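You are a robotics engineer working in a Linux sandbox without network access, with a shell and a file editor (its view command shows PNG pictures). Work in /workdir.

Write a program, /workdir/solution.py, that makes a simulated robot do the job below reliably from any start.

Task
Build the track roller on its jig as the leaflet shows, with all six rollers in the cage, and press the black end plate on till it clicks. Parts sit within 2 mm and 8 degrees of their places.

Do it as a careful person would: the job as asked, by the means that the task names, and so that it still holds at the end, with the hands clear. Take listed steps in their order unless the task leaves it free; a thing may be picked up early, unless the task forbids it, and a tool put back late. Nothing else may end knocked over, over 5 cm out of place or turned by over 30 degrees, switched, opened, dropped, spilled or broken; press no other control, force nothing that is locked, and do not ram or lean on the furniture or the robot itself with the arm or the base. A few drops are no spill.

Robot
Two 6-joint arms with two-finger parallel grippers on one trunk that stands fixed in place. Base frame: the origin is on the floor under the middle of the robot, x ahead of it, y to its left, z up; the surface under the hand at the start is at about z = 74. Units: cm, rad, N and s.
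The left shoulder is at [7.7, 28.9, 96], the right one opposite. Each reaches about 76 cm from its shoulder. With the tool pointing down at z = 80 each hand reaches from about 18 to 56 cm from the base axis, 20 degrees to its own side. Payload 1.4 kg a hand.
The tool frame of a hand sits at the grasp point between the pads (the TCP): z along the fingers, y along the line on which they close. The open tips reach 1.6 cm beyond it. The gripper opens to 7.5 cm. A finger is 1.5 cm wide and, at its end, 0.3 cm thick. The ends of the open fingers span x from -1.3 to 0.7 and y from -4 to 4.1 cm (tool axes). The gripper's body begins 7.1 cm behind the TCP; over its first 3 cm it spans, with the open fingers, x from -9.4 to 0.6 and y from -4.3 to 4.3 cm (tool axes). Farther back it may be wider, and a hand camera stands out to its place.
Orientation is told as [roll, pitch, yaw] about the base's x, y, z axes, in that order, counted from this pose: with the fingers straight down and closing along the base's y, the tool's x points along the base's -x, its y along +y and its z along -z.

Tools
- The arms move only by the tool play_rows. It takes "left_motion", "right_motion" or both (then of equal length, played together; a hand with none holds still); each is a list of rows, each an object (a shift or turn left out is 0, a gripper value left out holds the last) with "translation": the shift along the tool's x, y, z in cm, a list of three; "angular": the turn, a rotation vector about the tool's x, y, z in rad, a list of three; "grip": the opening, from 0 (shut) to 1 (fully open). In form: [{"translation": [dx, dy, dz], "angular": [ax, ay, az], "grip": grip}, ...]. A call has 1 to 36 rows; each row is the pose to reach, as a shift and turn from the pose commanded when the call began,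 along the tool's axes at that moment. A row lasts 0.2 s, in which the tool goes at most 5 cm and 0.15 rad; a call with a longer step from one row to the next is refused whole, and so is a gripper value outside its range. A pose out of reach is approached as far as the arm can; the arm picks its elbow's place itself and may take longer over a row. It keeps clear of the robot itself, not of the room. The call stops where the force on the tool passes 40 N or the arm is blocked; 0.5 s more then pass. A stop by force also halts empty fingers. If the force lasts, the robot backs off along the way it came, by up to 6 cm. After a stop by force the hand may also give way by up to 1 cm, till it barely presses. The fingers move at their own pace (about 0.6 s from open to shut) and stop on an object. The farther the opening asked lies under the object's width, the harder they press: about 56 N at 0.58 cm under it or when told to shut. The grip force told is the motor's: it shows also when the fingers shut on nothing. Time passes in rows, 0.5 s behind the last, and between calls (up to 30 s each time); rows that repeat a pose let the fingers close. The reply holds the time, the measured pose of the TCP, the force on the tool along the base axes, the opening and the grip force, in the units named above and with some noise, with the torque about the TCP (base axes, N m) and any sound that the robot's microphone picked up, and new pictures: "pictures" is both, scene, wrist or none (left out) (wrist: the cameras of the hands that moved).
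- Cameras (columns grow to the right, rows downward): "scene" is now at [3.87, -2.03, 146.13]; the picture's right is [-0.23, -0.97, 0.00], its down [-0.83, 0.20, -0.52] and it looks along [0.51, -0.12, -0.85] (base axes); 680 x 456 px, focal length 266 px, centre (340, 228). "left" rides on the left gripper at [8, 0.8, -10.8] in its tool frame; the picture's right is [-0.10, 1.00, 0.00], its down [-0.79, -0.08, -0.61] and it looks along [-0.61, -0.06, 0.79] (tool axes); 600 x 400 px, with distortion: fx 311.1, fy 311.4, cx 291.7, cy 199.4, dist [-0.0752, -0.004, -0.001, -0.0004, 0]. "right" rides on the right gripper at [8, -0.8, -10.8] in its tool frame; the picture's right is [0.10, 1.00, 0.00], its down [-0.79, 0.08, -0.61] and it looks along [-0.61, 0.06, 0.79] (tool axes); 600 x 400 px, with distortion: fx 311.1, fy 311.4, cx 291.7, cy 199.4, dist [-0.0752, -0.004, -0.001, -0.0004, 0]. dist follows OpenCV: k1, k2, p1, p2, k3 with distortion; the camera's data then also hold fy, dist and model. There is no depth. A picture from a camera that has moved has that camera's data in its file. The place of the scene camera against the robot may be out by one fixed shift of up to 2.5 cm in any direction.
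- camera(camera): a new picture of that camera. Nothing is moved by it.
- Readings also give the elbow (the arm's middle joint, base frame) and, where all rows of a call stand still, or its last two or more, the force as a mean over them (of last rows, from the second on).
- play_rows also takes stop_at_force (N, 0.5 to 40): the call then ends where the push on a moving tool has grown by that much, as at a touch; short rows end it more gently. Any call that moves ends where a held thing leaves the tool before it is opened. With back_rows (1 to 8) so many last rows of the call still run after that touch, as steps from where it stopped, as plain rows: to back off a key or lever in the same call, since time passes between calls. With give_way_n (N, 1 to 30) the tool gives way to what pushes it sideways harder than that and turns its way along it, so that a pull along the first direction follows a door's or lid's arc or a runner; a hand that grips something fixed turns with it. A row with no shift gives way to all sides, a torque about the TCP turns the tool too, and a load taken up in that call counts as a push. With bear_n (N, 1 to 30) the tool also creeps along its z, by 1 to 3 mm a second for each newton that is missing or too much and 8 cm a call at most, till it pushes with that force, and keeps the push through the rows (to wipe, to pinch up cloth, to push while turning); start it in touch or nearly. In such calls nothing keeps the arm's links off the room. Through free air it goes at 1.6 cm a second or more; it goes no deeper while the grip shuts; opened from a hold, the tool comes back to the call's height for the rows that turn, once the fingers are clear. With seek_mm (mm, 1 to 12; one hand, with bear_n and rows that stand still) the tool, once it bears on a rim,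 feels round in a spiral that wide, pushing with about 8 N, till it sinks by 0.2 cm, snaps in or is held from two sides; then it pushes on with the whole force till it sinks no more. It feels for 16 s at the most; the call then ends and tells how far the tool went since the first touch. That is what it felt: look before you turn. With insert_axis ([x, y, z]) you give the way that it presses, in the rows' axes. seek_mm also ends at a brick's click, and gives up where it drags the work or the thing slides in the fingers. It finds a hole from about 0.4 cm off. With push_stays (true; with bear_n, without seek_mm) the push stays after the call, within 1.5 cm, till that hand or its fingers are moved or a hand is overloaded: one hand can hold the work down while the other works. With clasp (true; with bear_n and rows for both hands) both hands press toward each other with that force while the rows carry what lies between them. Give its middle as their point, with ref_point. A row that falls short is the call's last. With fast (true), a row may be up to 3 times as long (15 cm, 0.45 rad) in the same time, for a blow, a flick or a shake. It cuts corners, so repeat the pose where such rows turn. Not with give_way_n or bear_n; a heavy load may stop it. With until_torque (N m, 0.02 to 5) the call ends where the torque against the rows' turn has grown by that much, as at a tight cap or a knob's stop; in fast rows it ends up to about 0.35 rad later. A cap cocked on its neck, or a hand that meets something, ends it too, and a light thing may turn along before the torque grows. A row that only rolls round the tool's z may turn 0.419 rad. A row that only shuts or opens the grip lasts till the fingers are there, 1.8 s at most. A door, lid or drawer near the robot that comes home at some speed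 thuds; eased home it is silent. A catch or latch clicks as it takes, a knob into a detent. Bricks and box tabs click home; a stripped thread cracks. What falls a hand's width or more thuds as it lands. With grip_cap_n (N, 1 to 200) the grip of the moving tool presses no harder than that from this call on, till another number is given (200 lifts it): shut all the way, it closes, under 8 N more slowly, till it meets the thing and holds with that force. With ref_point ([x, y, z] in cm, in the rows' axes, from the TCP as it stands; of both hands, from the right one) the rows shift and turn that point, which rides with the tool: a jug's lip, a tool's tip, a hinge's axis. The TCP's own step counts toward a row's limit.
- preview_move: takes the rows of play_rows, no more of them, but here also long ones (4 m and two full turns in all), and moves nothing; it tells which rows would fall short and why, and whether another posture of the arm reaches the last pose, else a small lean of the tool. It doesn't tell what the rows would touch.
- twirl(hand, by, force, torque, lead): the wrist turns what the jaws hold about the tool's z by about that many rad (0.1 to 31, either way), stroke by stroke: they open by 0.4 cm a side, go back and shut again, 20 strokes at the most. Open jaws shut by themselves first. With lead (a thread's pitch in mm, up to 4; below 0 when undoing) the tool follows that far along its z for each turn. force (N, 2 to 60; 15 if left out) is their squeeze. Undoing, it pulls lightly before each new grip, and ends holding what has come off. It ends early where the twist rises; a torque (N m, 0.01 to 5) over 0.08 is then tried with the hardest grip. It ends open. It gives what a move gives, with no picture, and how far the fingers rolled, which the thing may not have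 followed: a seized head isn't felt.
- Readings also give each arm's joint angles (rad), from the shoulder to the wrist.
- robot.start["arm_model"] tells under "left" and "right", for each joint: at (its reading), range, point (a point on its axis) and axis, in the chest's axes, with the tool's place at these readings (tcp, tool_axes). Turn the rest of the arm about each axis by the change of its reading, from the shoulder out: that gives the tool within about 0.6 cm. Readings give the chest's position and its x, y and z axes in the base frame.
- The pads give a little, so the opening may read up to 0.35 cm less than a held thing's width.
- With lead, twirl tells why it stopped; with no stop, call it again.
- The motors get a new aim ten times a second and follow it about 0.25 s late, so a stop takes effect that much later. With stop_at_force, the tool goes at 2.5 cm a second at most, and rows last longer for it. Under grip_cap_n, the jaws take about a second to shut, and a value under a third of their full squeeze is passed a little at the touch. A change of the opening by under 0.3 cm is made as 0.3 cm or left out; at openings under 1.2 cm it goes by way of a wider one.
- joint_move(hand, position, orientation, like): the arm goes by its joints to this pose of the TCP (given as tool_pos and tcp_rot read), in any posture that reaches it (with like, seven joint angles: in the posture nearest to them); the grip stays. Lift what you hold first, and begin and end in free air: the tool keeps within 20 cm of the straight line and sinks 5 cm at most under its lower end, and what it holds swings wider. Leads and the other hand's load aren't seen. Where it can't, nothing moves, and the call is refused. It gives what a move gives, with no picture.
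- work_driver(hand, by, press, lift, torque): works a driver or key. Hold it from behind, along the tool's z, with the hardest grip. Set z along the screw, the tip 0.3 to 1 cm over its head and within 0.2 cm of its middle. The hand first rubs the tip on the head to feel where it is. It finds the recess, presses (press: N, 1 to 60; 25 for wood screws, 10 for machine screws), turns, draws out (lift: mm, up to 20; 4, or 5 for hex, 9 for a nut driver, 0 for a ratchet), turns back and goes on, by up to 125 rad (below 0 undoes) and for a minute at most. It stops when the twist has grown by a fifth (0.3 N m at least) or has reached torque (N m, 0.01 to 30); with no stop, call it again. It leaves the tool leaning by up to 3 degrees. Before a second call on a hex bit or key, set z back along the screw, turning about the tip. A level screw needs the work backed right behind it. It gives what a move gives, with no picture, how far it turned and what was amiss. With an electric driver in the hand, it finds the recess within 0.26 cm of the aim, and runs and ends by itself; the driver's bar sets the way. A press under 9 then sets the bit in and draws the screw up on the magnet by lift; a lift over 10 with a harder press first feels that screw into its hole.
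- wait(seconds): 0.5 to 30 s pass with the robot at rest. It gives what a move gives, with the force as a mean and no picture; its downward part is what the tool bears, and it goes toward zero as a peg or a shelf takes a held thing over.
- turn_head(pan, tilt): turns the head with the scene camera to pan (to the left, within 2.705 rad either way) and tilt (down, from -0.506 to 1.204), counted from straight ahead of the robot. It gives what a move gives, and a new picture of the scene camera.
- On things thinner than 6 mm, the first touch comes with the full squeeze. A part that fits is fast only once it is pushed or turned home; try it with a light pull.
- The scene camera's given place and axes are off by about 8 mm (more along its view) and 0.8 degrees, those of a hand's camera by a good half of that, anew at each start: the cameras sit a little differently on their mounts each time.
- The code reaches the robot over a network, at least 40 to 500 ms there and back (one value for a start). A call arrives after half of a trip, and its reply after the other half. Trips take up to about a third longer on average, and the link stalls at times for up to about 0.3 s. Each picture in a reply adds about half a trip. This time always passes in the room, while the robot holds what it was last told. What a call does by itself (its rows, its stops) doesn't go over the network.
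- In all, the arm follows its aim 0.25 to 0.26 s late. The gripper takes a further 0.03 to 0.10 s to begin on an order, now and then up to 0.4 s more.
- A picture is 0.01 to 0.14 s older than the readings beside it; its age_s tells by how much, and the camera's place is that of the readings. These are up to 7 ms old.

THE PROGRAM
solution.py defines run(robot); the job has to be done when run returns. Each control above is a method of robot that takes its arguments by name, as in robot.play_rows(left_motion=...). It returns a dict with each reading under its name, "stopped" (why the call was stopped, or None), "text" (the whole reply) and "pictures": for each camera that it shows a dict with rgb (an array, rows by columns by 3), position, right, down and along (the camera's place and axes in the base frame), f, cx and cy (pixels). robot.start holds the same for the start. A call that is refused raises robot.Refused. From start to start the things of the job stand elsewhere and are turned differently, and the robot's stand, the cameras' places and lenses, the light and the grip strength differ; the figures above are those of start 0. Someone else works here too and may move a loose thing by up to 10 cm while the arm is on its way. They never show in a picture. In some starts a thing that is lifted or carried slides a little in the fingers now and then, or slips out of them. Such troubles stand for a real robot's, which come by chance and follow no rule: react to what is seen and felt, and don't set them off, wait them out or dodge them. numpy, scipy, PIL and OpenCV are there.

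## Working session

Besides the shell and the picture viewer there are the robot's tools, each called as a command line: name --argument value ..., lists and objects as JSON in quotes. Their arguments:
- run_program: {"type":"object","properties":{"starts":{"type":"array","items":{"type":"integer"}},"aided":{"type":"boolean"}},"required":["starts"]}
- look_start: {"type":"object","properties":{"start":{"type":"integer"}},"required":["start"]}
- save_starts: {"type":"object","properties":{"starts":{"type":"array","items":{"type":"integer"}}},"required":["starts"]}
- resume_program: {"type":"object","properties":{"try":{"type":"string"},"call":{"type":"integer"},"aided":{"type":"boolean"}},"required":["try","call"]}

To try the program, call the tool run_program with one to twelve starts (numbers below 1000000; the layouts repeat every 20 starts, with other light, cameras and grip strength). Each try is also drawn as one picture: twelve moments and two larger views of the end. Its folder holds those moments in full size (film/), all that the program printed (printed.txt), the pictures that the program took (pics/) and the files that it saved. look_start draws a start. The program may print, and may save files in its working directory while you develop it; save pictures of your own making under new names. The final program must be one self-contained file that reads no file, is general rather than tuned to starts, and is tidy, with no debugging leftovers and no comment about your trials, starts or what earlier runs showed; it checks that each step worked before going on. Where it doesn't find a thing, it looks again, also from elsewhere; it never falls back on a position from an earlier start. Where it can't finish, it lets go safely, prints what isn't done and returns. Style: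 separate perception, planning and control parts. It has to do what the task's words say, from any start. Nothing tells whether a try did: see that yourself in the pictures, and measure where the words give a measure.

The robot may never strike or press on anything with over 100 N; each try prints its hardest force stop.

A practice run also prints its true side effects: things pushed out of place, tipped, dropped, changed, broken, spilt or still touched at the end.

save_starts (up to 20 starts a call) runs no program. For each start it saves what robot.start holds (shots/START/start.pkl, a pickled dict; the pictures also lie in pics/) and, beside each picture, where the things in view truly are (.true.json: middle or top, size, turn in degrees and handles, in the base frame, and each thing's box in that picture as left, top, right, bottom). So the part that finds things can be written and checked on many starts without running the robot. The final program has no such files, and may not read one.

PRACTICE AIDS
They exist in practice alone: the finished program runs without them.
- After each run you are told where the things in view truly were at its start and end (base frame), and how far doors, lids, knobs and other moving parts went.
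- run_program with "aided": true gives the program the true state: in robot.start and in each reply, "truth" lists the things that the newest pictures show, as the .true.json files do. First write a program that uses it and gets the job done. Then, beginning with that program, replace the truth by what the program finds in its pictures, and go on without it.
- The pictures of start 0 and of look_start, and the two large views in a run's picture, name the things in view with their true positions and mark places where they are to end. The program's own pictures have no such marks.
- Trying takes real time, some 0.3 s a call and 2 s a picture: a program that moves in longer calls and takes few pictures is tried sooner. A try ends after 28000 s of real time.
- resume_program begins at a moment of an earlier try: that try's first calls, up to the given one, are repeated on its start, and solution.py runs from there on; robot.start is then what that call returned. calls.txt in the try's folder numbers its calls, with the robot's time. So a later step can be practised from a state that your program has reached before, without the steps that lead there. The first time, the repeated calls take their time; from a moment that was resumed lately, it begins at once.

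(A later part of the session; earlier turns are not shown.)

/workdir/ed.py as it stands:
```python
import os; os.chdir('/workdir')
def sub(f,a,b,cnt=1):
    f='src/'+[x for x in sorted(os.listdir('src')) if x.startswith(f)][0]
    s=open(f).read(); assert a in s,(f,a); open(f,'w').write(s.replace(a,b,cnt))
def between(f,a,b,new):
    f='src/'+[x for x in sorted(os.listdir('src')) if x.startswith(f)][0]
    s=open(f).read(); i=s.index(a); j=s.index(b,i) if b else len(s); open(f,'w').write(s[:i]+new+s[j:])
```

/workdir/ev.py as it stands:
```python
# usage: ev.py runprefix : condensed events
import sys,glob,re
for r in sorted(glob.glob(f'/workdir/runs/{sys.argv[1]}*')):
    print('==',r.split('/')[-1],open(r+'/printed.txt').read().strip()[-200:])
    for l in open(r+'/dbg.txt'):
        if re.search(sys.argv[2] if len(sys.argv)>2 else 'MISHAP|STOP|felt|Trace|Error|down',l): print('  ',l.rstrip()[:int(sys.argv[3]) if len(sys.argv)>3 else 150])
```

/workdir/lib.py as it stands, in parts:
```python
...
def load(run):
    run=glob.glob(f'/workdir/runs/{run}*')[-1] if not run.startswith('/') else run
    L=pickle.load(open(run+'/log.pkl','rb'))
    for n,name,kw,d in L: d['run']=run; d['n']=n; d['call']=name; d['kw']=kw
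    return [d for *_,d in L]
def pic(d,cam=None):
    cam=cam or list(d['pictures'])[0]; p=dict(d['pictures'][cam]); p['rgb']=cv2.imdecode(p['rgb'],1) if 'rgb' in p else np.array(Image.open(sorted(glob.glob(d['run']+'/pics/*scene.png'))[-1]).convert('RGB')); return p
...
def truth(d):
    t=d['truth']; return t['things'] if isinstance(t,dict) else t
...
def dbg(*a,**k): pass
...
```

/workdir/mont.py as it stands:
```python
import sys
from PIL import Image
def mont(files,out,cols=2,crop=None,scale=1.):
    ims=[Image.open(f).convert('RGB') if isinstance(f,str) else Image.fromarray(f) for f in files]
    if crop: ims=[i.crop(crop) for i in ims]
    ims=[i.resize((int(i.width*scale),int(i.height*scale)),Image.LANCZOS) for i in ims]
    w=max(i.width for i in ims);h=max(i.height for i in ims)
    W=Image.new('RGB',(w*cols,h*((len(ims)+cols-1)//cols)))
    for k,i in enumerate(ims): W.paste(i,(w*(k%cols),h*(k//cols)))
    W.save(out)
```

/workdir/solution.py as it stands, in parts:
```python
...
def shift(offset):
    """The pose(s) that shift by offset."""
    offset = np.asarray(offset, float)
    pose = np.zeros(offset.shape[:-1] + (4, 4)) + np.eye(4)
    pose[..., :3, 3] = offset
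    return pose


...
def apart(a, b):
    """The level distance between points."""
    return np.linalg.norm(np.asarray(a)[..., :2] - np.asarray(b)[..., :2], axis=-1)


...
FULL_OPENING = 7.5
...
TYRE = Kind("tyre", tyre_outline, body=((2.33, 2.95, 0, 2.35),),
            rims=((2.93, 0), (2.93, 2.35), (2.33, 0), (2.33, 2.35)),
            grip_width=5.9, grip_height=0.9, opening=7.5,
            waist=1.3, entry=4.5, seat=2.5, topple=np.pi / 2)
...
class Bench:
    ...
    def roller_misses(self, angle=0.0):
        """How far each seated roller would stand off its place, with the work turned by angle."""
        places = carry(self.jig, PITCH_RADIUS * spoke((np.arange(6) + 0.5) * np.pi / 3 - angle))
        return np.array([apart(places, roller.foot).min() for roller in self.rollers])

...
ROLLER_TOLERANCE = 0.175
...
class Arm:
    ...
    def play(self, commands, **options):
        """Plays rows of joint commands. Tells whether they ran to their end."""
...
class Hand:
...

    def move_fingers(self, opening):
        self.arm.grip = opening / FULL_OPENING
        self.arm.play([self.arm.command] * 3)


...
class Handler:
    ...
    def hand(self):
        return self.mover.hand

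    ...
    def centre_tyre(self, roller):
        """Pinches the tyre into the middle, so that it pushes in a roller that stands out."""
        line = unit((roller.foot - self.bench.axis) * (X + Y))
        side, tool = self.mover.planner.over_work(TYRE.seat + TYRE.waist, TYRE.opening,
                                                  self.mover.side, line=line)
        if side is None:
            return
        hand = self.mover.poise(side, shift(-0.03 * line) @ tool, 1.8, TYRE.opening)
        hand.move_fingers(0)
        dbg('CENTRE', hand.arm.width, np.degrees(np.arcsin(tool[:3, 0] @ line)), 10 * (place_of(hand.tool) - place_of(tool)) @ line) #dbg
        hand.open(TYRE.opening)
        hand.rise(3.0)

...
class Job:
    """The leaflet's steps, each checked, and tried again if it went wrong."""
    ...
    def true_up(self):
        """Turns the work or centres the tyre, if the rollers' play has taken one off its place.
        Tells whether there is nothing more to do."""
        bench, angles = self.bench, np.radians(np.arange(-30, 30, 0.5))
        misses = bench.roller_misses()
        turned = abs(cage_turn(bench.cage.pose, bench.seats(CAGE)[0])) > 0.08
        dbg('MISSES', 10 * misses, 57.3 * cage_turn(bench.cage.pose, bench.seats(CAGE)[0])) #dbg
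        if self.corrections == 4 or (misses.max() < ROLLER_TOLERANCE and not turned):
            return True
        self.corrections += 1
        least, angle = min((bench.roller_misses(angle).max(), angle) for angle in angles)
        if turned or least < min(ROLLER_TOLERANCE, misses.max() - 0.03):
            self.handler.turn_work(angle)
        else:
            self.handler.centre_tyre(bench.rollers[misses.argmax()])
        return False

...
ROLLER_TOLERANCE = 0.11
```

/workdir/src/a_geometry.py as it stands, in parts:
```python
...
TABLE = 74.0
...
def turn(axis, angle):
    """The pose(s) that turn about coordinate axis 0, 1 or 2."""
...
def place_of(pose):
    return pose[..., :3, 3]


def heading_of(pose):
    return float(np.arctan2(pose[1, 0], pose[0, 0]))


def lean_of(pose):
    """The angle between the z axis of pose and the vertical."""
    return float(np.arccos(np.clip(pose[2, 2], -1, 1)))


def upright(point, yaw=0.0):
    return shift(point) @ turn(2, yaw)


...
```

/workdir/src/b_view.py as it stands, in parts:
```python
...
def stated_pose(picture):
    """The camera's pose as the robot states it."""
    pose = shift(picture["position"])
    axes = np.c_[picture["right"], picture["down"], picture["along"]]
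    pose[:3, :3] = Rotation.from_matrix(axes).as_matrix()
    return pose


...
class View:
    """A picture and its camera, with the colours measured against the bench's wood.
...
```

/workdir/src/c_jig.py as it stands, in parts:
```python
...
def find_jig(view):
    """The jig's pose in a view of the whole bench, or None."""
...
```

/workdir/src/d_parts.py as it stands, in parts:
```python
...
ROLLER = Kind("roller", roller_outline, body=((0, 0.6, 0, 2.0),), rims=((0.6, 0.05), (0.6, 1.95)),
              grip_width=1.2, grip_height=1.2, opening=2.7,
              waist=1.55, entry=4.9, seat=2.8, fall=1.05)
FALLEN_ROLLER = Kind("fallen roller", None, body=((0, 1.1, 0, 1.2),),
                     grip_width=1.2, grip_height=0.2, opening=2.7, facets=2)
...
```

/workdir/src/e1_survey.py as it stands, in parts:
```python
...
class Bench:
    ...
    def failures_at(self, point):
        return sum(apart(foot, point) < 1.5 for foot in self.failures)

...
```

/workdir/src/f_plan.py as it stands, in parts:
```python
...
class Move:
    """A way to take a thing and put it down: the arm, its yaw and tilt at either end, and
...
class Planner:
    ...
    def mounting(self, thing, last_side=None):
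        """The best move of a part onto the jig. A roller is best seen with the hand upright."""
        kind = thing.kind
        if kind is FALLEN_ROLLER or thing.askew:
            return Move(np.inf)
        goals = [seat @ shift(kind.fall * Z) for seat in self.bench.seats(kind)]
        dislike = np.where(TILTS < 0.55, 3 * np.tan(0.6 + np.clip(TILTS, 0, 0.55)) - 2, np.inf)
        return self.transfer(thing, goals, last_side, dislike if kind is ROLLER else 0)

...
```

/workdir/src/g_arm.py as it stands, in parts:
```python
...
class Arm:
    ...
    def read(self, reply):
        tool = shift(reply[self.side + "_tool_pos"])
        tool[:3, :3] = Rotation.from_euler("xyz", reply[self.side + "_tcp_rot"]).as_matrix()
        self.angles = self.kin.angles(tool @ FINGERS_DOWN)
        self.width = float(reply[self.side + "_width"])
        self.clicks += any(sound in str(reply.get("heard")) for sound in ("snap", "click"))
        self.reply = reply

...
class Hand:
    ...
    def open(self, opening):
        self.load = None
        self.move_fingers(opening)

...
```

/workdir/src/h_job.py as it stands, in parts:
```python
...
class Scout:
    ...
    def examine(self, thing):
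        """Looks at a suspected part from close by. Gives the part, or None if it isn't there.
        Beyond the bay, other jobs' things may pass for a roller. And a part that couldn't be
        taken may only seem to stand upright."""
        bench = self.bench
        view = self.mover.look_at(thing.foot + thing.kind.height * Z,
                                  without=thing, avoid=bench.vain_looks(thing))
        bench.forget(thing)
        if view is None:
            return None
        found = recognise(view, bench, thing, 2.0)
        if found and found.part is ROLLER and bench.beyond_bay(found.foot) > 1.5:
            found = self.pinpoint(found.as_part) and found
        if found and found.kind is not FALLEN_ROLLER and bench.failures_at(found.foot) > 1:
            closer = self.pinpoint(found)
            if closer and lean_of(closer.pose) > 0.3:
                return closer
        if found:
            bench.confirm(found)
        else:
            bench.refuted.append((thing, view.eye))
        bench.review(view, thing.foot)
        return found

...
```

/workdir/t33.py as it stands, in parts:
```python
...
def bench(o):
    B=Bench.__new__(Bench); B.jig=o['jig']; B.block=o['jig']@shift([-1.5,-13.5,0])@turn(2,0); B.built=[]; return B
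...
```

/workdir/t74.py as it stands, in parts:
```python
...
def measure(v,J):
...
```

run_program --starts '[451,460,1446,1453,1474,1312,1457,1608]' --aided true

```text
start 451: the program ran to its end; ended at 1860 s after 654 calls; force stops 0; side effects: none; picture: runs/044_start451/film.png
truly, at the start (base frame, cm): flanged inner race middle [39.7, 21.0, 75.8], turned -175.0 degrees; brass cage middle [57.7, 30.1, 74.9], turned 154.0 degrees; steel tyre middle [48.8, 26.0, 75.2], turned 170.0 degrees; bearing roller middle [35.6, 6.7, 75.0], turned 14.0 degrees; bearing roller middle [44.2, 5.4, 75.8], turned -28.0 degrees; bearing roller middle [58.5, 17.9, 75.0], turned -153.0 degrees; bearing roller middle [34.1, 10.2, 75.0], turned -95.0 degrees; bearing roller middle [51.2, 15.7, 75.0], turned 144.0 degrees; bearing roller middle [52.9, 8.6, 75.0], turned -52.0 degrees; black end plate middle [53.6, 1.8, 74.4], turned 159.0 degrees; green hose plug middle [33.9, 43.9, 74.7], turned -180.0 degrees; blue hose plug middle [42.9, 41.4, 74.7], turned -180.0 degrees; roller block middle [42.3, -5.0, 74.6], turned -90.0 degrees; green steel type middle [44.9, -20.3, 77.0], turned -90.0 degrees; red hose plug middle [38.4, 56.9, 74.7], turned -180.0 degrees; red steel type middle [44.9, -24.7, 77.0], turned 0.0 degrees
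truly, at the end (base frame, cm): flanged inner race middle [43.8, 8.5, 77.8], turned 166.0 degrees; steel tyre middle [43.9, 8.5, 77.7], turned 141.0 degrees; black end plate middle [43.8, 8.5, 79.3], turned 179.0 degrees; green hose plug middle [33.9, 43.9, 74.7], turned -180.0 degrees; red hose plug middle [38.4, 56.9, 74.7], turned -180.0 degrees; blue steel type middle [44.9, -51.3, 77.0], turned 0.0 degrees; orange steel type middle [44.9, -55.7, 77.0], turned -90.0 degrees; blue hose plug middle [42.9, 41.4, 74.7], turned -180.0 degrees; type block middle [47.3, -53.5, 75.1], turned -90.0 degrees; yellow steel type middle [49.7, -51.3, 77.0], turned -90.0 degrees; yellow hose plug middle [47.4, 54.9, 74.7], turned -180.0 degrees; red steel type middle [44.9, -24.7, 77.0], turned 0.0 degrees; brass wedge middle [55.8, -43.0, 77.2], turned -90.0 degrees
The track roller is built.

start 460: the program ran to its end; ended at 1512 s after 584 calls; force stops 0; side effects: none; picture: runs/044_start460/film.png
truly, at the start (base frame, cm): flanged inner race middle [52.4, 16.5, 75.8], turned -125.0 degrees; brass cage middle [50.9, -0.3, 74.9], turned -179.0 degrees; steel tyre middle [56.6, -10.3, 75.2], turned 2.0 degrees; bearing roller middle [33.3, -2.2, 75.0], turned -107.0 degrees; bearing roller middle [56.3, 5.4, 75.0], turned 36.0 degrees; bearing roller middle [41.4, 8.9, 75.0], turned -5.0 degrees; bearing roller middle [26.9, -22.4, 75.0], turned -19.0 degrees; bearing roller middle [35.5, -10.6, 75.0], turned -127.0 degrees; black end plate middle [54.2, -20.5, 74.4], turned 48.0 degrees; roller block middle [42.3, -20.0, 74.6], turned -90.0 degrees; red hose plug middle [38.4, 41.9, 74.7], turned -180.0 degrees; green steel type middle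 [44.9, -35.3, 77.0], turned -90.0 degrees; green hose plug middle [33.9, 28.9, 74.7], turned -180.0 degrees; purple steel type middle [49.7, -35.3, 77.0], turned -90.0 degrees; yellow hose plug middle [47.4, 39.9, 74.7], turned -180.0 degrees; red steel type middle [44.9, -39.7, 77.0], turned 0.0 degrees
truly, at the end (base frame, cm): flanged inner race middle [43.8, -6.5, 77.8], turned -145.0 degrees; brass cage middle [43.8, -6.5, 77.4], turned -151.0 degrees; steel tyre middle [43.8, -6.5, 77.7], turned 54.0 degrees; bearing roller middle [45.3, -5.7, 77.8], turned -139.0 degrees; bearing roller middle [42.3, -5.6, 77.8], turned -17.0 degrees; black end plate middle [43.8, -6.5, 79.3], turned 97.0 degrees; red hose plug middle [38.4, 41.9, 74.7], turned -180.0 degrees; red steel type middle [44.9, -39.7, 77.0], turned 0.0 degrees; green hose plug middle [33.9, 28.9, 74.7], turned -180.0 degrees; green steel type middle [44.9, -35.3, 77.0], turned -90.0 degrees; type block middle [47.3, -37.5, 75.1], turned -90.0 degrees; white steel type middle [49.7, -39.7, 77.0], turned -180.0 degrees; blue steel type middle [44.9, -66.3, 77.0], turned 0.0 degrees; purple steel type middle [49.7, -35.3, 77.0], turned -90.0 degrees; yellow hose plug middle [47.4, 39.9, 74.7], turned -180.0 degrees; orange steel type middle [44.9, -70.7, 77.0], turned -90.0 degrees
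The track roller is built.

start 1446: the program ran to its end; ended at 1461 s after 499 calls; force stops 0; side effects: none; picture: runs/044_start1446/film.png
truly, at the start (base frame, cm): flanged inner race middle [34.2, 4.6, 75.8], turned -137.0 degrees; brass cage middle [19.9, 2.6, 74.9], turned 46.0 degrees; steel tyre middle [41.7, -15.4, 75.2], turned -160.0 degrees; bearing roller middle [40.6, -25.0, 75.0], turned -15.0 degrees; bearing roller middle [23.6, -37.0, 75.0], turned -79.0 degrees; bearing roller middle [41.4, 2.9, 75.0], turned -12.0 degrees; bearing roller middle [48.6, 1.1, 75.0], turned -42.0 degrees; bearing roller middle [21.7, -21.5, 75.0], turned 40.0 degrees; bearing roller middle [41.5, -34.2, 75.0], turned -81.0 degrees; black end plate middle [47.3, -23.7, 74.4], turned 98.0 degrees; green steel type middle [34.9, -40.3, 77.0], turned -90.0 degrees; purple steel type middle [39.7, -40.3, 77.0], turned -90.0 degrees; red steel type middle [34.9, -44.7, 77.0], turned 0.0 degrees; white steel type middle [39.7, -44.7, 77.0], turned -180.0 degrees; type block middle [37.3, -42.5, 75.1], turned -90.0 degrees; roller block middle [32.3, -25.0, 74.6], turned -90.0 degrees
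truly, at the end (base frame, cm): flanged inner race middle [33.8, -11.5, 77.8], turned -157.0 degrees; brass cage middle [33.8, -11.5, 77.4], turned 33.0 degrees; steel tyre middle [33.8, -11.5, 77.7], turned -102.0 degrees; black end plate middle [33.8, -11.5, 79.3], turned 78.0 degrees; red steel type middle [34.9, -44.7, 77.0], turned 0.0 degrees; green steel type middle [34.9, -40.3, 77.0], turned -90.0 degrees; red hose plug middle [28.4, 36.9, 74.7], turned -180.0 degrees; white steel type middle [39.7, -44.7, 77.0], turned -180.0 degrees; type block middle [37.3, -42.5, 75.1], turned -90.0 degrees; purple steel type middle [39.7, -40.3, 77.0], turned -90.0 degrees; yellow hose plug middle [37.4, 34.9, 74.7], turned -180.0 degrees; green hose plug middle [23.9, 23.9, 74.7], turned -180.0 degrees; roller block middle [32.3, -25.0, 74.6], turned -90.0 degrees; blue steel type middle [34.9, -71.3, 77.0], turned 0.0 degrees; brass wedge middle [45.8, -63.0, 77.2], turned -90.0 degrees; yellow steel type middle [39.7, -71.3, 77.0], turned -90.0 degrees
The track roller is built.

start 1453: the program ran to its end; ended at 1228 s after 484 calls; force stops 0; side effects: none; picture: runs/044_start1453/film.png
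truly, at the start (base frame, cm): flanged inner race middle [20.7, -12.2, 75.8], turned 69.0 degrees; brass cage middle [43.7, 21.0, 74.9], turned 18.0 degrees; steel tyre middle [41.3, 30.7, 75.2], turned 60.0 degrees; bearing roller middle [47.4, 12.3, 75.0], turned 94.0 degrees; bearing roller middle [48.9, -12.8, 75.0], turned 150.0 degrees; bearing roller middle [26.2, 4.8, 75.0], turned -75.0 degrees; bearing roller middle [33.8, 21.9, 75.0], turned -161.0 degrees; bearing roller middle [29.2, 16.5, 75.0], turned 178.0 degrees; bearing roller middle [40.1, 8.4, 74.6], turned 89.0 degrees; black end plate middle [45.0, -5.4, 74.4], turned -149.0 degrees; roller block middle [32.3, -5.0, 74.6], turned -90.0 degrees; blue hose plug middle [32.9, 41.4, 74.7], turned -180.0 degrees; green steel type middle [34.9, -20.3, 77.0], turned -90.0 degrees; purple steel type middle [39.7, -20.3, 77.0], turned -90.0 degrees; green hose plug middle [23.9, 43.9, 74.7], turned -180.0 degrees; red steel type middle [34.9, -24.7, 77.0], turned 0.0 degrees
truly, at the end (base frame, cm): flanged inner race middle [33.8, 8.5, 77.8], turned -71.0 degrees; brass cage middle [33.8, 8.6, 77.4], turned -30.0 degrees; steel tyre middle [33.8, 8.6, 77.7], turned 40.0 degrees; bearing roller middle [32.3, 7.7, 77.8], turned 55.0 degrees; bearing roller middle [32.4, 9.4, 77.8], turned -172.0 degrees; bearing roller middle [33.8, 6.9, 77.8], turned -75.0 degrees; bearing roller middle [33.8, 10.3, 77.8], turned -31.0 degrees; bearing roller middle [35.2, 9.4, 77.8], turned -81.0 degrees; bearing roller middle [35.3, 7.7, 77.8], turned 132.0 degrees; black end plate middle [33.8, 8.5, 79.3], turned -169.0 degrees; green hose plug middle [23.9, 43.9, 74.7], turned -180.0 degrees; blue steel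 type middle [34.9, -51.3, 77.0], turned 0.0 degrees; red hose plug middle [28.4, 56.9, 74.7], turned -180.0 degrees; orange steel type middle [34.9, -55.7, 77.0], turned -90.0 degrees; blue hose plug middle [32.9, 41.4, 74.7], turned -180.0 degrees; yellow steel type middle [39.7, -51.3, 77.0], turned -90.0 degrees
The track roller is built.

start 1474: the program ran to its end; ended at 1589 s after 589 calls; force stops 0; side effects: none; picture: runs/044_start1474/film.png
truly, at the start (base frame, cm): flanged inner race middle [37.8, 1.2, 75.8], turned 70.0 degrees; brass cage middle [48.9, 23.3, 74.9], turned -5.0 degrees; steel tyre middle [62.4, 4.3, 75.2], turned -165.0 degrees; bearing roller middle [32.3, -5.1, 75.0], turned 101.0 degrees; bearing roller middle [36.7, -12.1, 75.0], turned 63.0 degrees; bearing roller middle [46.2, -19.0, 75.0], turned 104.0 degrees; bearing roller middle [48.9, -3.7, 74.6], turned 179.0 degrees; bearing roller middle [55.8, 6.9, 75.0], turned -15.0 degrees; bearing roller middle [54.0, 15.8, 75.0], turned 26.0 degrees; black end plate middle [63.3, -7.1, 74.4], turned -46.0 degrees; roller block middle [47.3, -10.0, 74.6], turned -90.0 degrees; green steel type middle [49.9, -25.3, 77.0], turned -90.0 degrees; red steel type middle [49.9, -29.7, 77.0], turned 0.0 degrees; purple steel type middle [54.7, -25.3, 77.0], turned -90.0 degrees; type block middle [52.3, -27.5, 75.1], turned -90.0 degrees; green hose plug middle [38.9, 38.9, 74.7], turned -180.0 degrees
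truly, at the end (base frame, cm): flanged inner race middle [48.8, 3.5, 77.8], turned 81.0 degrees; steel tyre middle [48.8, 3.6, 77.7], turned -174.0 degrees; black end plate middle [48.8, 3.5, 79.3], turned -27.0 degrees; green hose plug middle [38.9, 38.9, 74.7], turned -180.0 degrees; red hose plug middle [43.4, 51.9, 74.7], turned -180.0 degrees; blue steel type middle [49.9, -56.3, 77.0], turned 0.0 degrees; blue hose plug middle [47.9, 36.4, 74.7], turned -180.0 degrees; orange steel type middle [49.9, -60.7, 77.0], turned -90.0 degrees; yellow hose plug middle [52.4, 49.9, 74.7], turned -180.0 degrees; red steel type middle [49.9, -29.7, 77.0], turned 0.0 degrees; type block middle [52.3, -58.5, 75.1], turned -90.0 degrees; yellow steel type middle [54.7, -56.3, 77.0], turned -90.0 degrees
The track roller is built.

start 1312: the program ran to its end; ended at 1594 s after 553 calls; force stops 0; side effects: none; picture: runs/044_start1312/film.png
truly, at the start (base frame, cm): flanged inner race middle [23.1, 27.4, 75.8], turned 24.0 degrees; brass cage middle [33.5, 21.0, 74.9], turned 107.0 degrees; steel tyre middle [33.4, 32.8, 75.2], turned 135.0 degrees; bearing roller middle [23.1, 18.5, 75.0], turned -96.0 degrees; bearing roller middle [38.7, 19.8, 75.0], turned 130.0 degrees; bearing roller middle [42.8, 9.7, 75.0], turned 101.0 degrees; bearing roller middle [41.2, 1.6, 75.0], turned 1.0 degrees; bearing roller middle [35.6, 11.8, 75.8], turned 55.0 degrees; bearing roller middle [46.3, -0.3, 75.0], turned -100.0 degrees; black end plate middle [18.7, -2.0, 74.4], turned -68.0 degrees; roller block middle [32.3, -5.0, 74.6], turned -90.0 degrees; blue hose plug middle [32.9, 41.4, 74.7], turned -180.0 degrees; green hose plug middle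 [23.9, 43.9, 74.7], turned -180.0 degrees; green steel type middle [34.9, -20.3, 77.0], turned -90.0 degrees; purple steel type middle [39.7, -20.3, 77.0], turned -90.0 degrees; red steel type middle [34.9, -24.7, 77.0], turned 0.0 degrees
truly, at the end (base frame, cm): flanged inner race middle [33.8, 8.5, 77.8], turned -81.0 degrees; steel tyre middle [33.7, 8.5, 77.7], turned 146.0 degrees; black end plate middle [33.8, 8.5, 79.3], turned 172.0 degrees; green hose plug middle [23.9, 43.9, 74.7], turned -180.0 degrees; blue steel type middle [34.9, -51.3, 77.0], turned 0.0 degrees; red hose plug middle [28.4, 56.9, 74.7], turned -180.0 degrees; orange steel type middle [34.9, -55.7, 77.0], turned -90.0 degrees; blue hose plug middle [32.9, 41.4, 74.7], turned -180.0 degrees; yellow steel type middle [39.7, -51.3, 77.0], turned -90.0 degrees; type block middle [37.3, -53.5, 75.1], turned -90.0 degrees; yellow hose plug middle [37.4, 54.9, 74.7], turned -180.0 degrees; brass wedge middle [45.8, -43.0, 77.2], turned -90.0 degrees; red steel type middle [34.9, -24.7, 77.0], turned 0.0 degrees; wedge block middle [45.8, -43.0, 75.2], turned -90.0 degrees; white steel type middle [39.7, -24.7, 77.0], turned -180.0 degrees; green steel type middle [34.9, -20.3, 77.0], turned -90.0 degrees
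The track roller is built.

start 1457: the program ran to its end; ended at 4696 s after 1519 calls; force stops 0; side effects: none; picture: runs/044_start1457/film.png
truly, at the start (base frame, cm): flanged inner race middle [45.9, 18.7, 75.8], turned -10.0 degrees; brass cage middle [40.5, -13.8, 74.9], turned -120.0 degrees; steel tyre middle [57.4, 10.8, 75.2], turned -57.0 degrees; bearing roller middle [33.2, -9.8, 75.0], turned 89.0 degrees; bearing roller middle [45.7, -20.5, 75.0], turned -162.0 degrees; bearing roller middle [53.6, -13.4, 75.0], turned -125.0 degrees; bearing roller middle [37.0, 11.1, 75.0], turned 168.0 degrees; bearing roller middle [33.9, 3.9, 75.0], turned 67.0 degrees; bearing roller middle [33.7, -0.9, 75.0], turned -76.0 degrees; black end plate middle [28.7, 7.0, 74.4], turned -75.0 degrees; blue hose plug middle [18.8, 27.8, 74.7], turned -135.0 degrees; roller block middle [51.1, -5.4, 74.6], turned -45.0 degrees; leaflet middle [61.1, 30.6, 87.3], turned -41.0 degrees
truly, at the end (base frame, cm): flanged inner race middle [42.6, 5.2, 77.8], turned -60.0 degrees; steel tyre middle [42.6, 5.3, 77.7], turned -77.0 degrees; black end plate middle [34.5, 4.0, 75.0], turned -79.0 degrees; hose chart middle [27.0, 65.9, 87.3], turned -45.0 degrees; blue hose plug middle [18.8, 27.8, 74.7], turned -135.0 degrees
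Not done: no end plate is to be found; not fitted: 1 x end plate.

start 1608: the program ran to its end; ended at 1700 s after 630 calls; force stops 0; side effects: none; picture: runs/044_start1608/film.png
truly, at the start (base frame, cm): flanged inner race middle [46.5, 6.4, 75.8], turned 95.0 degrees; brass cage middle [26.1, -10.4, 74.9], turned 97.0 degrees; steel tyre middle [39.4, 17.4, 75.2], turned 73.0 degrees; bearing roller middle [35.9, -13.4, 74.6], turned -180.0 degrees; bearing roller middle [21.6, -3.5, 75.0], turned 96.0 degrees; bearing roller middle [49.5, -7.6, 75.0], turned 97.0 degrees; bearing roller middle [25.8, -3.7, 75.0], turned -120.0 degrees; bearing roller middle [45.8, -23.9, 75.0], turned 104.0 degrees; bearing roller middle [56.2, -11.5, 75.0], turned -179.0 degrees; black end plate middle [25.1, -23.2, 74.4], turned -53.0 degrees; blue hose plug middle [37.9, 26.4, 74.7], turned -180.0 degrees; roller block middle [37.3, -20.0, 74.6], turned -90.0 degrees; green hose plug middle [28.9, 28.9, 74.7], turned -180.0 degrees; green steel type middle [39.9, -35.3, 77.0], turned -90.0 degrees; purple steel type middle [44.7, -35.3, 77.0], turned -90.0 degrees; red steel type middle [39.9, -39.7, 77.0], turned 0.0 degrees
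truly, at the end (base frame, cm): steel tyre middle [38.8, -6.5, 77.7], turned 42.0 degrees; bearing roller middle [38.9, -4.8, 77.8], turned -44.0 degrees; bearing roller middle [37.4, -5.6, 77.8], turned -44.0 degrees; bearing roller middle [38.8, -8.2, 77.8], turned -168.0 degrees; black end plate middle [38.8, -6.5, 79.3], turned -93.0 degrees; red hose plug middle [33.4, 41.9, 74.7], turned -180.0 degrees; green hose plug middle [28.9, 28.9, 74.7], turned -180.0 degrees; red steel type middle [39.9, -39.7, 77.0], turned 0.0 degrees; green steel type middle [39.9, -35.3, 77.0], turned -90.0 degrees; yellow hose plug middle [42.4, 39.9, 74.7], turned -180.0 degrees; white steel type middle [44.7, -39.7, 77.0], turned -180.0 degrees; type block middle [42.3, -37.5, 75.1], turned -90.0 degrees; blue steel type middle [39.9, -66.3, 77.0], turned 0.0 degrees; purple steel type middle [44.7, -35.3, 77.0], turned -90.0 degrees; blue hose plug middle [37.9, 26.4, 74.7], turned -180.0 degrees; orange steel type middle [39.9, -70.7, 77.0], turned -90.0 degrees
The track roller is built.
```

```bash
cd /workdir; python ev.py 044 'MISSES|TURN|CENTRE|MISHAP|Error' 110; grep -n "TAKE end plate" runs/044_start1457/dbg.txt
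```

```text
== 044_start1312 The track roller is built.
   96 MISHAP the inner race is no longer there
   416 MISSES [0.9 0.9 1.6 1.3 1.3 2.0] -1.32
   423 CENTRE 5.81 4.54 -0.16
   437 MISSES [1.1 0.9 1.4 1.3 1.3 2.1] -1.29
   445 CENTRE 5.81 -4.79 0.40
   459 MISSES [1.0 0.7 1.5 1.2 1.3 2.5] -1.37
   466 CENTRE 5.81 4.88 0.07
   480 MISSES [1.1 0.5 1.7 1.0 1.2 2.5] -0.20
   487 CENTRE 5.81 4.82 0.27
   501 MISSES [0.8 0.6 1.3 0.9 1.4 1.9] -1.07
== 044_start1446 The track roller is built.
   359 MISSES [1.6 0.3 0.0 1.7 1.8 2.3] -3.08
   367 CENTRE 5.81 2.86 -0.67
   382 MISSES [2.1 0.3 0.7 1.7 2.0 2.1] -3.24
   389 CENTRE 5.85 3.24 -0.26
   404 MISSES [2.0 0.5 0.6 1.4 1.9 2.1] -3.15
   411 CENTRE 5.85 3.53 -0.25
   426 MISSES [2.0 0.1 0.9 1.1 1.7 2.0] -3.25
   433 CENTRE 5.85 3.48 -0.55
   448 MISSES [1.3 0.2 0.3 1.8 1.8 2.1] -3.17
== 044_start1453 The track roller is built.
   394 MISSES [1.3 0.4 1.1 0.3 0.9 0.9] -0.24
   403 CENTRE 5.81 -1.66 -0.31
   417 MISSES [0.6 0.6 1.0 0.2 0.9 0.5] -0.30
   426 MISHAP the end plate is no longer there
== 044_start1457 Not done: no end plate is to be found; not fitted: 1 x end plate.
   395 MISSES [0.4 0.8 0.6 0.5 0.3 0.6] 0.63
   412 MISHAP the end plate left the fingers
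   464 MISHAP the end plate left the fingers
   474 MISHAP the end plate is no longer there
   502 MISHAP the end plate is no longer there
   529 MISHAP the end plate is no longer there
   557 MISHAP the end plate is no longer there
   678 MISHAP the end plate is no longer there
   798 MISHAP the end plate is no longer there
   921 MISHAP the end plate is no longer there
   1042 MISHAP the end plate is no longer there
== 044_start1474 The track roller is built.
   455 MISSES [0.3 0.6 0.6 1.4 0.4 0.7] 0.01
   463 CENTRE 5.82 -31.89 -1.45
   478 MISSES [0.5 1.1 0.5 1.5 0.6 0.7] -0.06
   486 TURN 2.00 1.60 [-0.1 -0.2 -0.1]
   502 MISSES [0.3 0.6 0.8 0.2 1.2 0.6] -1.76
   510 TURN -2.00 1.60 [-0.1 -0.6 -0.1]
   526 MISSES [0.4 0.9 0.3 0.5 0.8 0.1] -0.37
== 044_start1608 The track roller is built.
   490 MISSES [0.3 1.5 1.8 1.2 0.1 0.8] 1.15
   497 CENTRE 5.85 4.23 -0.38
   512 MISSES [0.9 1.4 1.7 1.0 0.0 1.0] 1.05
   520 CENTRE 5.85 3.84 -0.72
   535 MISSES [0.5 1.6 1.1 1.0 0.7 1.2] 1.27
   542 CENTRE 5.81 4.06 0.54
   557 MISSES [0.5 1.6 0.9 0.9 0.2 0.8] 1.27
   566 CENTRE 5.81 -4.63 -0.25
   581 MISSES [0.5 1.4 0.7 0.6 0.3 0.7] 1.12
== 044_start451 The track roller is built.
   482 MISHAP the roller doesn't go in
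   532 MISSES [0.7 0.2 0.6 0.3 1.6 0.9] -0.73
   539 CENTRE 5.81 4.18 -0.29
   553 MISSES [0.2 0.3 0.5 0.6 1.7 0.8] -0.44
   560 CENTRE 5.83 4.90 0.66
   575 MISSES [0.6 0.5 0.7 0.8 1.4 1.0] -0.60
   582 CENTRE 5.81 4.27 0.94
   596 MISSES [0.4 0.3 0.4 0.4 1.1 0.6] -0.12
== 044_start460 The track roller is built.
   118 MISHAP the cage left the fingers
   342 MISHAP the roller left the fingers
   509 MISSES [3.2 2.2 2.6 2.4 3.9 2.3] 9.67
   516 TURN 9.50 1.62 [0.1 0.7 -0.5]
   531 MISSES [0.6 0.2 0.3 0.4 1.0 0.7] 1.49
343:399 TAKE end plate [28.5 7.9 74.0] left 1.80 [310.0 8.0] [300.0 8.0]
385:470 TAKE end plate [34.1 4.9 74.0] left 2.30 [20.0 15.0] [330.0 15.0]
402:497 TAKE end plate [34.2 4.8 74.0] left 2.00 [220.0 8.0] [350.0 8.0]
418:525 TAKE end plate [34.2 4.8 74.0] left 2.30 [350.0 15.0] [330.0 15.0]
435:553 TAKE end plate [34.1 4.9 74.0] right 2.90 [40.0 22.0] [40.0 22.0]
455:674 TAKE end plate [34.1 4.9 74.0] right 3.00 [350.0 15.0] [40.0 15.0]
475:794 TAKE end plate [34.1 5.0 74.0] right 3.10 [160.0 -12.0] [290.0 -12.0]
495:917 TAKE end plate [34.2 4.8 74.0] left 2.90 [50.0 22.0] [320.0 22.0]
515:1037 TAKE end plate [34.2 4.7 74.0] left 3.10 [200.0 -12.0] [70.0 -12.0]
```

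```bash
cd /workdir; sed -n '378,470p' runs/044_start1457/dbg.txt | cut -c1-130 | grep -v "jig \|turned"; cat t48.py; python - <<'E'
from lib import *
L=load('044_start1457')
for n in (412,420,463,467,470,474,490,600):
    d=[d for d in L if d['n']<=n and d.get('truth') and d['pictures']][-1]
    print(d['n'],[(t['centre'],t['tilt']) for t in truth(d) if 'end plate' in t['name']])
E
python t48.py 044_start1457 462 467 474 479 485 502
```

```text
462 RESCUE end plate right shut 5.10 [-0.4 0.3 -0.5]
464 STOPPED stopped in row 9 (right hand): the held thing left the tool; the commanded pose is now the measured one
464 MISHAP the end plate left the fingers
469 recognise end plate [34.5 5.1 74.0] 1.00 [[1.00 [-0.6 -0.2 0.0]]]
469 locate end plate 0.61 1.00 [2.2 -0.1 0.0]
470 TAKE end plate [34.1 4.9 74.0] left 2.30 [20.0 15.0] [330.0 15.0]
474 locate end plate 0.45 1.00 [4.1 -2.2 0.0]
474 MISHAP the end plate is no longer there
479 recognise end plate [34.1 4.9 74.0] 1.00 [[1.00 [0.0 -0.2 -0.0]]]
479 locate end plate 0.67 1.00 [0.9 0.6 0.0]
497 rummage end plate 0.55 [-8.2 -1.1 1.0] 11.05 None
497 TAKE end plate [34.2 4.8 74.0] left 2.00 [220.0 8.0] [350.0 8.0]
502 locate end plate 0.35 1.00 [3.2 1.2 0.0]
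502 MISHAP the end plate is no longer there
507 recognise end plate [34.2 4.8 74.0] 1.00 [[1.00 [-0.2 0.0 -0.0]]]
507 locate end plate 0.65 1.00 [2.4 0.0 0.0]
525 rummage end plate 0.58 [-8.2 -1.1 1.0] 14.83 None
525 TAKE end plate [34.2 4.8 74.0] left 2.30 [350.0 15.0] [330.0 15.0]
529 locate end plate 0.44 1.00 [3.9 -0.7 -0.0]
529 MISHAP the end plate is no longer there
536 recognise end plate [34.2 4.8 74.0] 1.00 [[1.00 [-0.2 0.0 -0.0]]]
536 locate end plate 0.63 1.00 [0.7 1.4 0.0]
553 rummage end plate 0.56 [-8.2 -1.1 1.0] 12.92 None
553 TAKE end plate [34.1 4.9 74.0] right 2.90 [40.0 22.0] [40.0 22.0]
557 locate end plate 0.33 1.00 [3.0 -0.4 0.0]
557 MISHAP the end plate is no longer there
656 recognise end plate [34.1 4.9 74.0] 1.00 [[1.00 [-0.2 0.0 -0.0]]]
656 locate end plate 0.63 1.00 [2.3 0.1 0.0]
674 rummage end plate 0.57 [-8.2 -1.1 1.0] 15.74 None
674 TAKE end plate [34.1 4.9 74.0] right 3.00 [350.0 15.0] [40.0 15.0]
678 locate end plate 0.39 1.00 [4.3 -0.9 0.0]
678 MISHAP the end plate is no longer there
777 recognise end plate [34.1 4.9 74.0] 1.00 [[1.00 [-0.2 0.0 -0.0]]]
777 locate end plate 0.63 1.00 [1.7 0.2 0.0]
# usage: t48.py run n... : whole pictures
from lib import *
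L=load(sys.argv[1]); ims=[]
for n in sys.argv[2:]:
    d=[d for d in L if d['n']<=int(n) and d['pictures']][-1]; ims.append(label(pic(d)['rgb'].copy(),d['n']))
mont(ims,'a.png',2)
410 [([28.7, 7.0, 74.4], 0)]
417 [([34.8, 4.6, 75.1], 17)]
463 [([34.8, 4.6, 75.1], 17)]
463 [([34.8, 4.6, 75.1], 17)]
469 [([34.5, 4.0, 75.0], 15)]
474 [([34.5, 4.0, 75.0], 15)]
489 [([34.5, 4.0, 75.0], 15)]
597 [([34.5, 4.0, 75.0], 15)]
```

View /workdir/a.png

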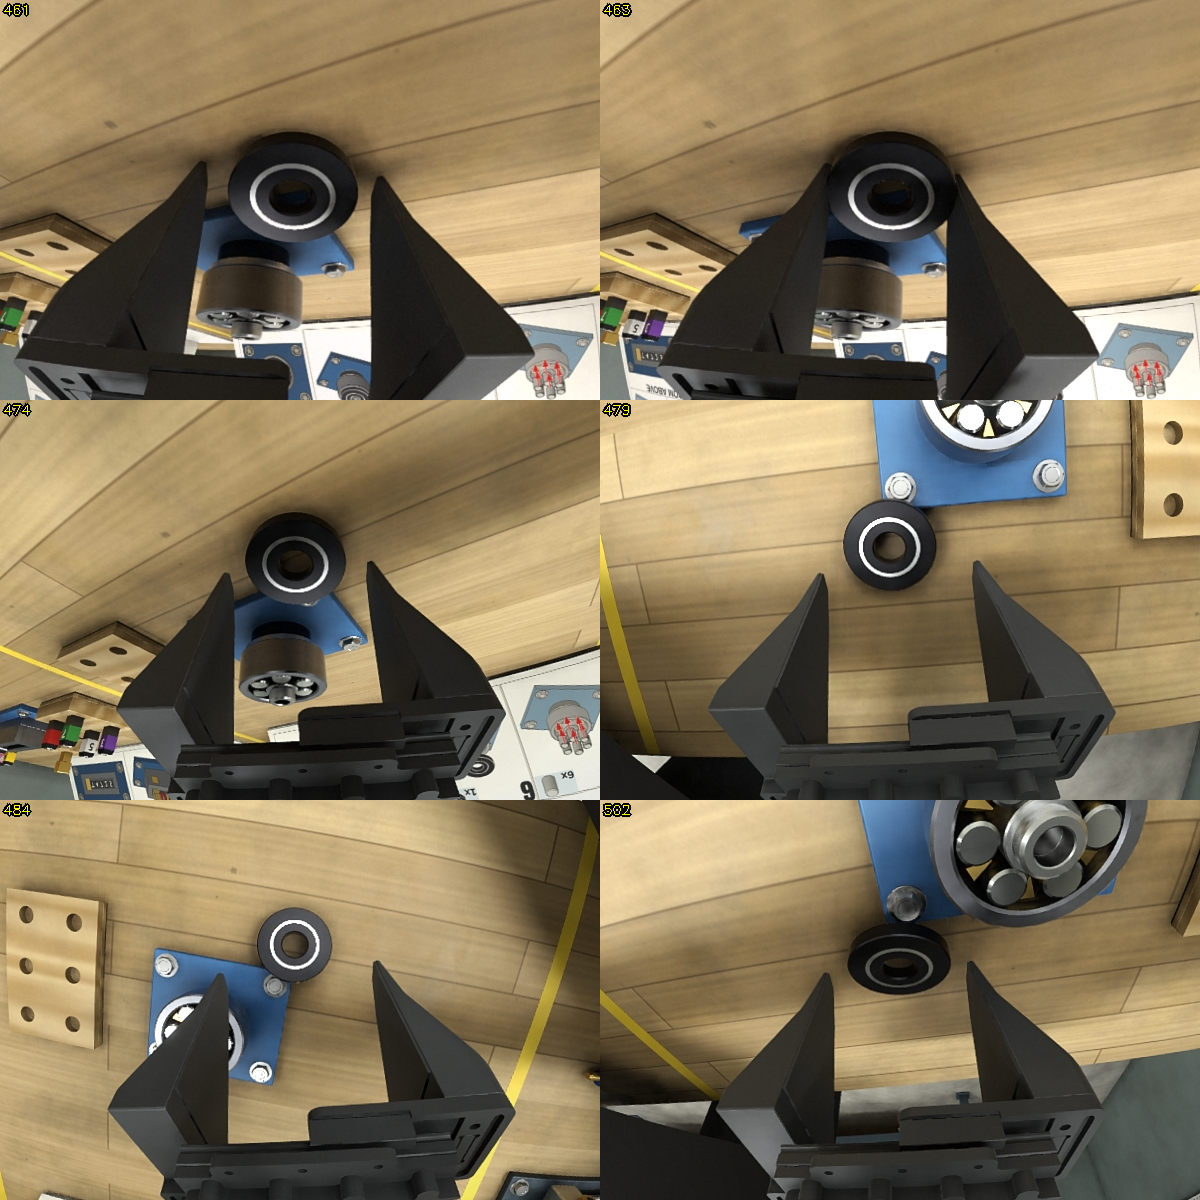

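```bash
cd /workdir; python - <<'E'
from ed import *
sub('h_','''            if closer and lean_of(closer.pose) > 0.3:
''','''            if closer and closer.askew and (found.kind is not ROLLER or lean_of(closer.pose) > 0.3):
''')
sub('f_','''        if kind is FALLEN_ROLLER or thing.askew:
            return Move(np.inf)
''','''        if kind is FALLEN_ROLLER or thing.askew or self.bench.failures_at(thing.foot) > 3:
            return Move(np.inf)
''')
E
cat > t75.py <<'E'
from t74 import *
for run in sys.argv[1:]:
    L=load(run); lines=open(L[0]['run']+'/dbg.txt').read().split('\n')
    head=[e for e in L if e['call']=='turn_head'][0]; p=pic(head); hv=View(p,stated_pose(p)); seen=find_jig(hv)
    seen = seen @ turn(2, np.pi * (seen[0, 0] < 0)); J = upright(np.r_[place_of(seen)[:2], TABLE], heading_of(seen))
    print(run)
    for n in [int(l.split()[0]) for l in lines if 'MISSES' in l]:
        P=[d for d in L if d['n']<=n and d['pictures']][-3:]
        M=[m for m in (measure(View(pic(d),d['pose']),J) for d in P) if m]
        a,c,ty,o=[np.median([m[k] for m in M],0) for k in range(4)]
        print(n,'turn %4.1f'%a,'cage',(10*c).round(1),'tyre',(10*ty).round(1),'rad',(10*o[:,0]).round(1),'tan',(10*o[:,1]).round(1),'incage',(10*o[:,3]).round(1))
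E
python t75.py 044_start1312 044_start1446 044_start1608 044_start451 | sed 's/  */ /g'
```

```text
044_start1312
416 turn 1.2 cage [-0.3 0.8] tyre [-0.8 0.9] rad [-0.4 0.7 1.2 1.1 -0.1 0.3] tan [ 0.7 1.2 0.4 -0.6 -0.7 1.1] incage [-0.5 0.5 0.4 -0.2 -0.8 0.4]
437 turn 1.1 cage [-0.4 0.8] tyre [-0.8 0.7] rad [ 1.1 1.9 1.3 0.5 -0.5 0.3] tan [ 0.8 1.8 0.4 -0.6 -0.7 1. ] incage [-0.4 1. 0.4 -0.1 -0.7 0.4]
459 turn 1.0 cage [-0.5 0.7] tyre [-0.8 0.2] rad [ 0.9 1.7 1.1 1. -0.4 0.2] tan [ 0.6 1.7 0.3 -0.7 -0.5 1.1] incage [-0.5 1. 0.2 -0.2 -0.6 0.6]
480 turn 1.1 cage [-0.4 0.8] tyre [-1.1 0.7] rad [ 0.9 1.8 1.6 0.4 -0.3 0.1] tan [ 0.8 1.7 0.3 -0.7 -0.4 1.1] incage [-0.4 1. 0.4 -0.2 -0.4 0.5]
501 turn 1.0 cage [-0.3 0.6] tyre [-1. 0.7] rad [-0.2 0.9 1.1 0.3 -0.3 -0.7] tan [ 0.7 1.6 -0.2 -0.8 -0.5 1.5] incage [-0.2 1. -0.5 -0.4 -0.3 0.8]
044_start1446
359 turn 3.1 cage [ 0.5 -0.5] tyre [-0.3 -0.1] rad [ 0.2 -0. -0.8 0.2 0.7 0.4] tan [0. 0.3 1.1 2.2 1.6 1.3] incage [-0.1 -0.4 0.4 0.9 -0.2 0.5]
382 turn 3.3 cage [ 0.7 -0.2] tyre [0.4 0.2] rad [ 0.1 0.2 -0.7 0.1 0.8 1. ] tan [0.4 0.2 1.5 2. 1.5 1.7] incage [ 0.2 -0.3 0.5 0.6 -0.2 0.7]
404 turn 3.2 cage [ 0.8 -0.1] tyre [-0.1 -0.3] rad [-0.1 0.2 -1. -0.4 0.4 1.1] tan [ 0.3 -0.2 1.2 2. 1.7 1.7] incage [-0.1 -0.4 0.3 0.4 -0. 0.7]
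426 turn 3.3 cage [ 0.7 -0.1] tyre [ 0.2 -0. ] rad [ 0.1 0.1 -0.6 -0.3 0.2 1.2] tan [0.4 0.2 1. 2. 1.6 1.3] incage [ 0. -0.4 0.1 0.6 0.2 0.5]
448 turn 3.3 cage [ 0.7 -0.1] tyre [ 0.2 -0.1] rad [ 0.1 0.1 -0.7 0.1 0.8 0.9] tan [0.5 0.1 1.3 2. 1.7 1.2] incage [ 0.2 -0.5 0.3 0.5 -0. 0.5]
044_start1608
490 turn -1.2 cage [ 0.4 -0.2] tyre [ 0.4 -0.6] rad [ 0.7 -0.4 -0.6 0.1 0.6 1. ] tan [-1. -1.6 -0.1 0.3 0.5 -1.1] incage [-0.3 -0.9 0.1 0.2 0.5 -0.7]
512 turn -1.3 cage [ 0.5 -0.2] tyre [ 0.6 -0. ] rad [ 0.5 -0.3 -0.2 0.5 0.9 1. ] tan [-1. -1.6 -0.3 0.5 0.6 -1. ] incage [-0.2 -0.8 0. 0.4 0.4 -0.5]
535 turn -1.3 cage [ 0.4 -0.1] tyre [ 0.6 -0.1] rad [ 0.5 -0.3 -0.4 0.4 0.9 1.1] tan [-0.9 -1.2 -0.1 0.2 0.3 -1. ] incage [ 0. -0.5 0.1 0.2 0.2 -0.7]
557 turn -1.4 cage [0.2 0.1] tyre [-0.4 0.1] rad [ 0.4 0.4 -0. 0.2 0.7 0.5] tan [-0.8 -1. -0.2 -0. 0.2 -1.4] incage [-0.3 -0.5 0.1 0.3 0.4 -0.9]
581 turn -1.4 cage [0.2 0.1] tyre [-0.1 0.2] rad [ 0.4 0. -0.2 0.4 0.6 0.7] tan [-0.9 -0.7 -0.1 0.1 0.2 -1.2] incage [-0.1 -0.2 0.2 0.4 0.4 -0.8]
044_start451
532 turn 0.7 cage [0.6 0.6] tyre [0.6 0.4] rad [ 0.4 0.1 0.3 0. -1.1 0.6] tan [ 0.2 -0.5 -0.6 -0.3 0.4 1.5] incage [-0.3 -0.1 -0.1 -0.4 -0.2 0.6]
553 turn 0.5 cage [0.4 0.6] tyre [0.1 0.6] rad [ 0.1 0.2 0. 0.4 0.1 -0.3] tan [ 0.3 -0.5 -0.5 -0.3 0.2 1.5] incage [-0.2 -0.1 -0.2 -0.7 -0.4 0.7]
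575 turn 0.7 cage [0.4 0.3] tyre [1.4 0.3] rad [ 0.5 0.1 0.8 -0.2 -0.7 -0.4] tan [ 0.3 -0.7 -0.7 -0.3 0.5 1.4] incage [-0.2 -0.5 -0.6 -0.4 -0.1 0.9]
596 turn 0.4 cage [ 0.7 -0.2] tyre [1.3 0.7] rad [ 0.3 -0. -0.3 -0. 0.1 -0.2] tan [ 0.2 -0.4 -0.5 0.1 0.5 1.1] incage [ 0. 0.1 -0.1 -0.3 -0.1 0.5]
```

```bash
cd /workdir; python - <<'E'
from ed import *
sub('g_','''    def move_fingers(self, opening):
        self.arm.grip = opening / FULL_OPENING
        self.arm.play([self.arm.command] * 3)
''','''    def move_fingers(self, opening, **options):
        self.arm.grip = opening / FULL_OPENING
        self.arm.play([self.arm.command] * 3, **options)
''')
sub('h_','''shift(-0.03 * line) @ tool, 1.8, TYRE.opening)
        hand.move_fingers(0)
''','''shift(-0.1 * line) @ tool, 1.8, TYRE.opening)
        hand.move_fingers(0, grip_cap_n=5)
''')
sub('h_','''@ line) #dbg
        hand.open(TYRE.opening)
''','''@ line) #dbg
        hand.move_fingers(TYRE.opening, grip_cap_n=200)
''')
sub('h_','''        if turned or least < min(ROLLER_TOLERANCE, misses.max() - 0.03):''','''        if turned or least < misses.max() - 0.03:''')
sub('h_','''Pinches the tyre into the middle, so that it pushes in a roller that stands out.''','''Gently pinches the tyre toward the middle, so that it pushes in a roller that is out.''')
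E
cat > dev_pinch.py <<'E'

real_true_up=Job.true_up
def true_up(self):
    self.rounds=getattr(self,'rounds',0)+1
    if self.rounds>7: return real_true_up(self)
    b=self.bench; dbg('MISSES',10*b.roller_misses())
    r=max(b.rollers,key=lambda r: apart(r.foot,b.axis))
    dbg('WHICH',int(round((np.arctan2(*(r.foot-b.axis)[1::-1])-heading_of(b.jig)-np.pi/6)/(np.pi/3)))%6)
    self.handler.centre_tyre(r); return False
Job.true_up=true_up
E
cat src/*.py dev.py dev_pinch.py > solution.py; python -c "import solution"
```

```text
(no output)
```

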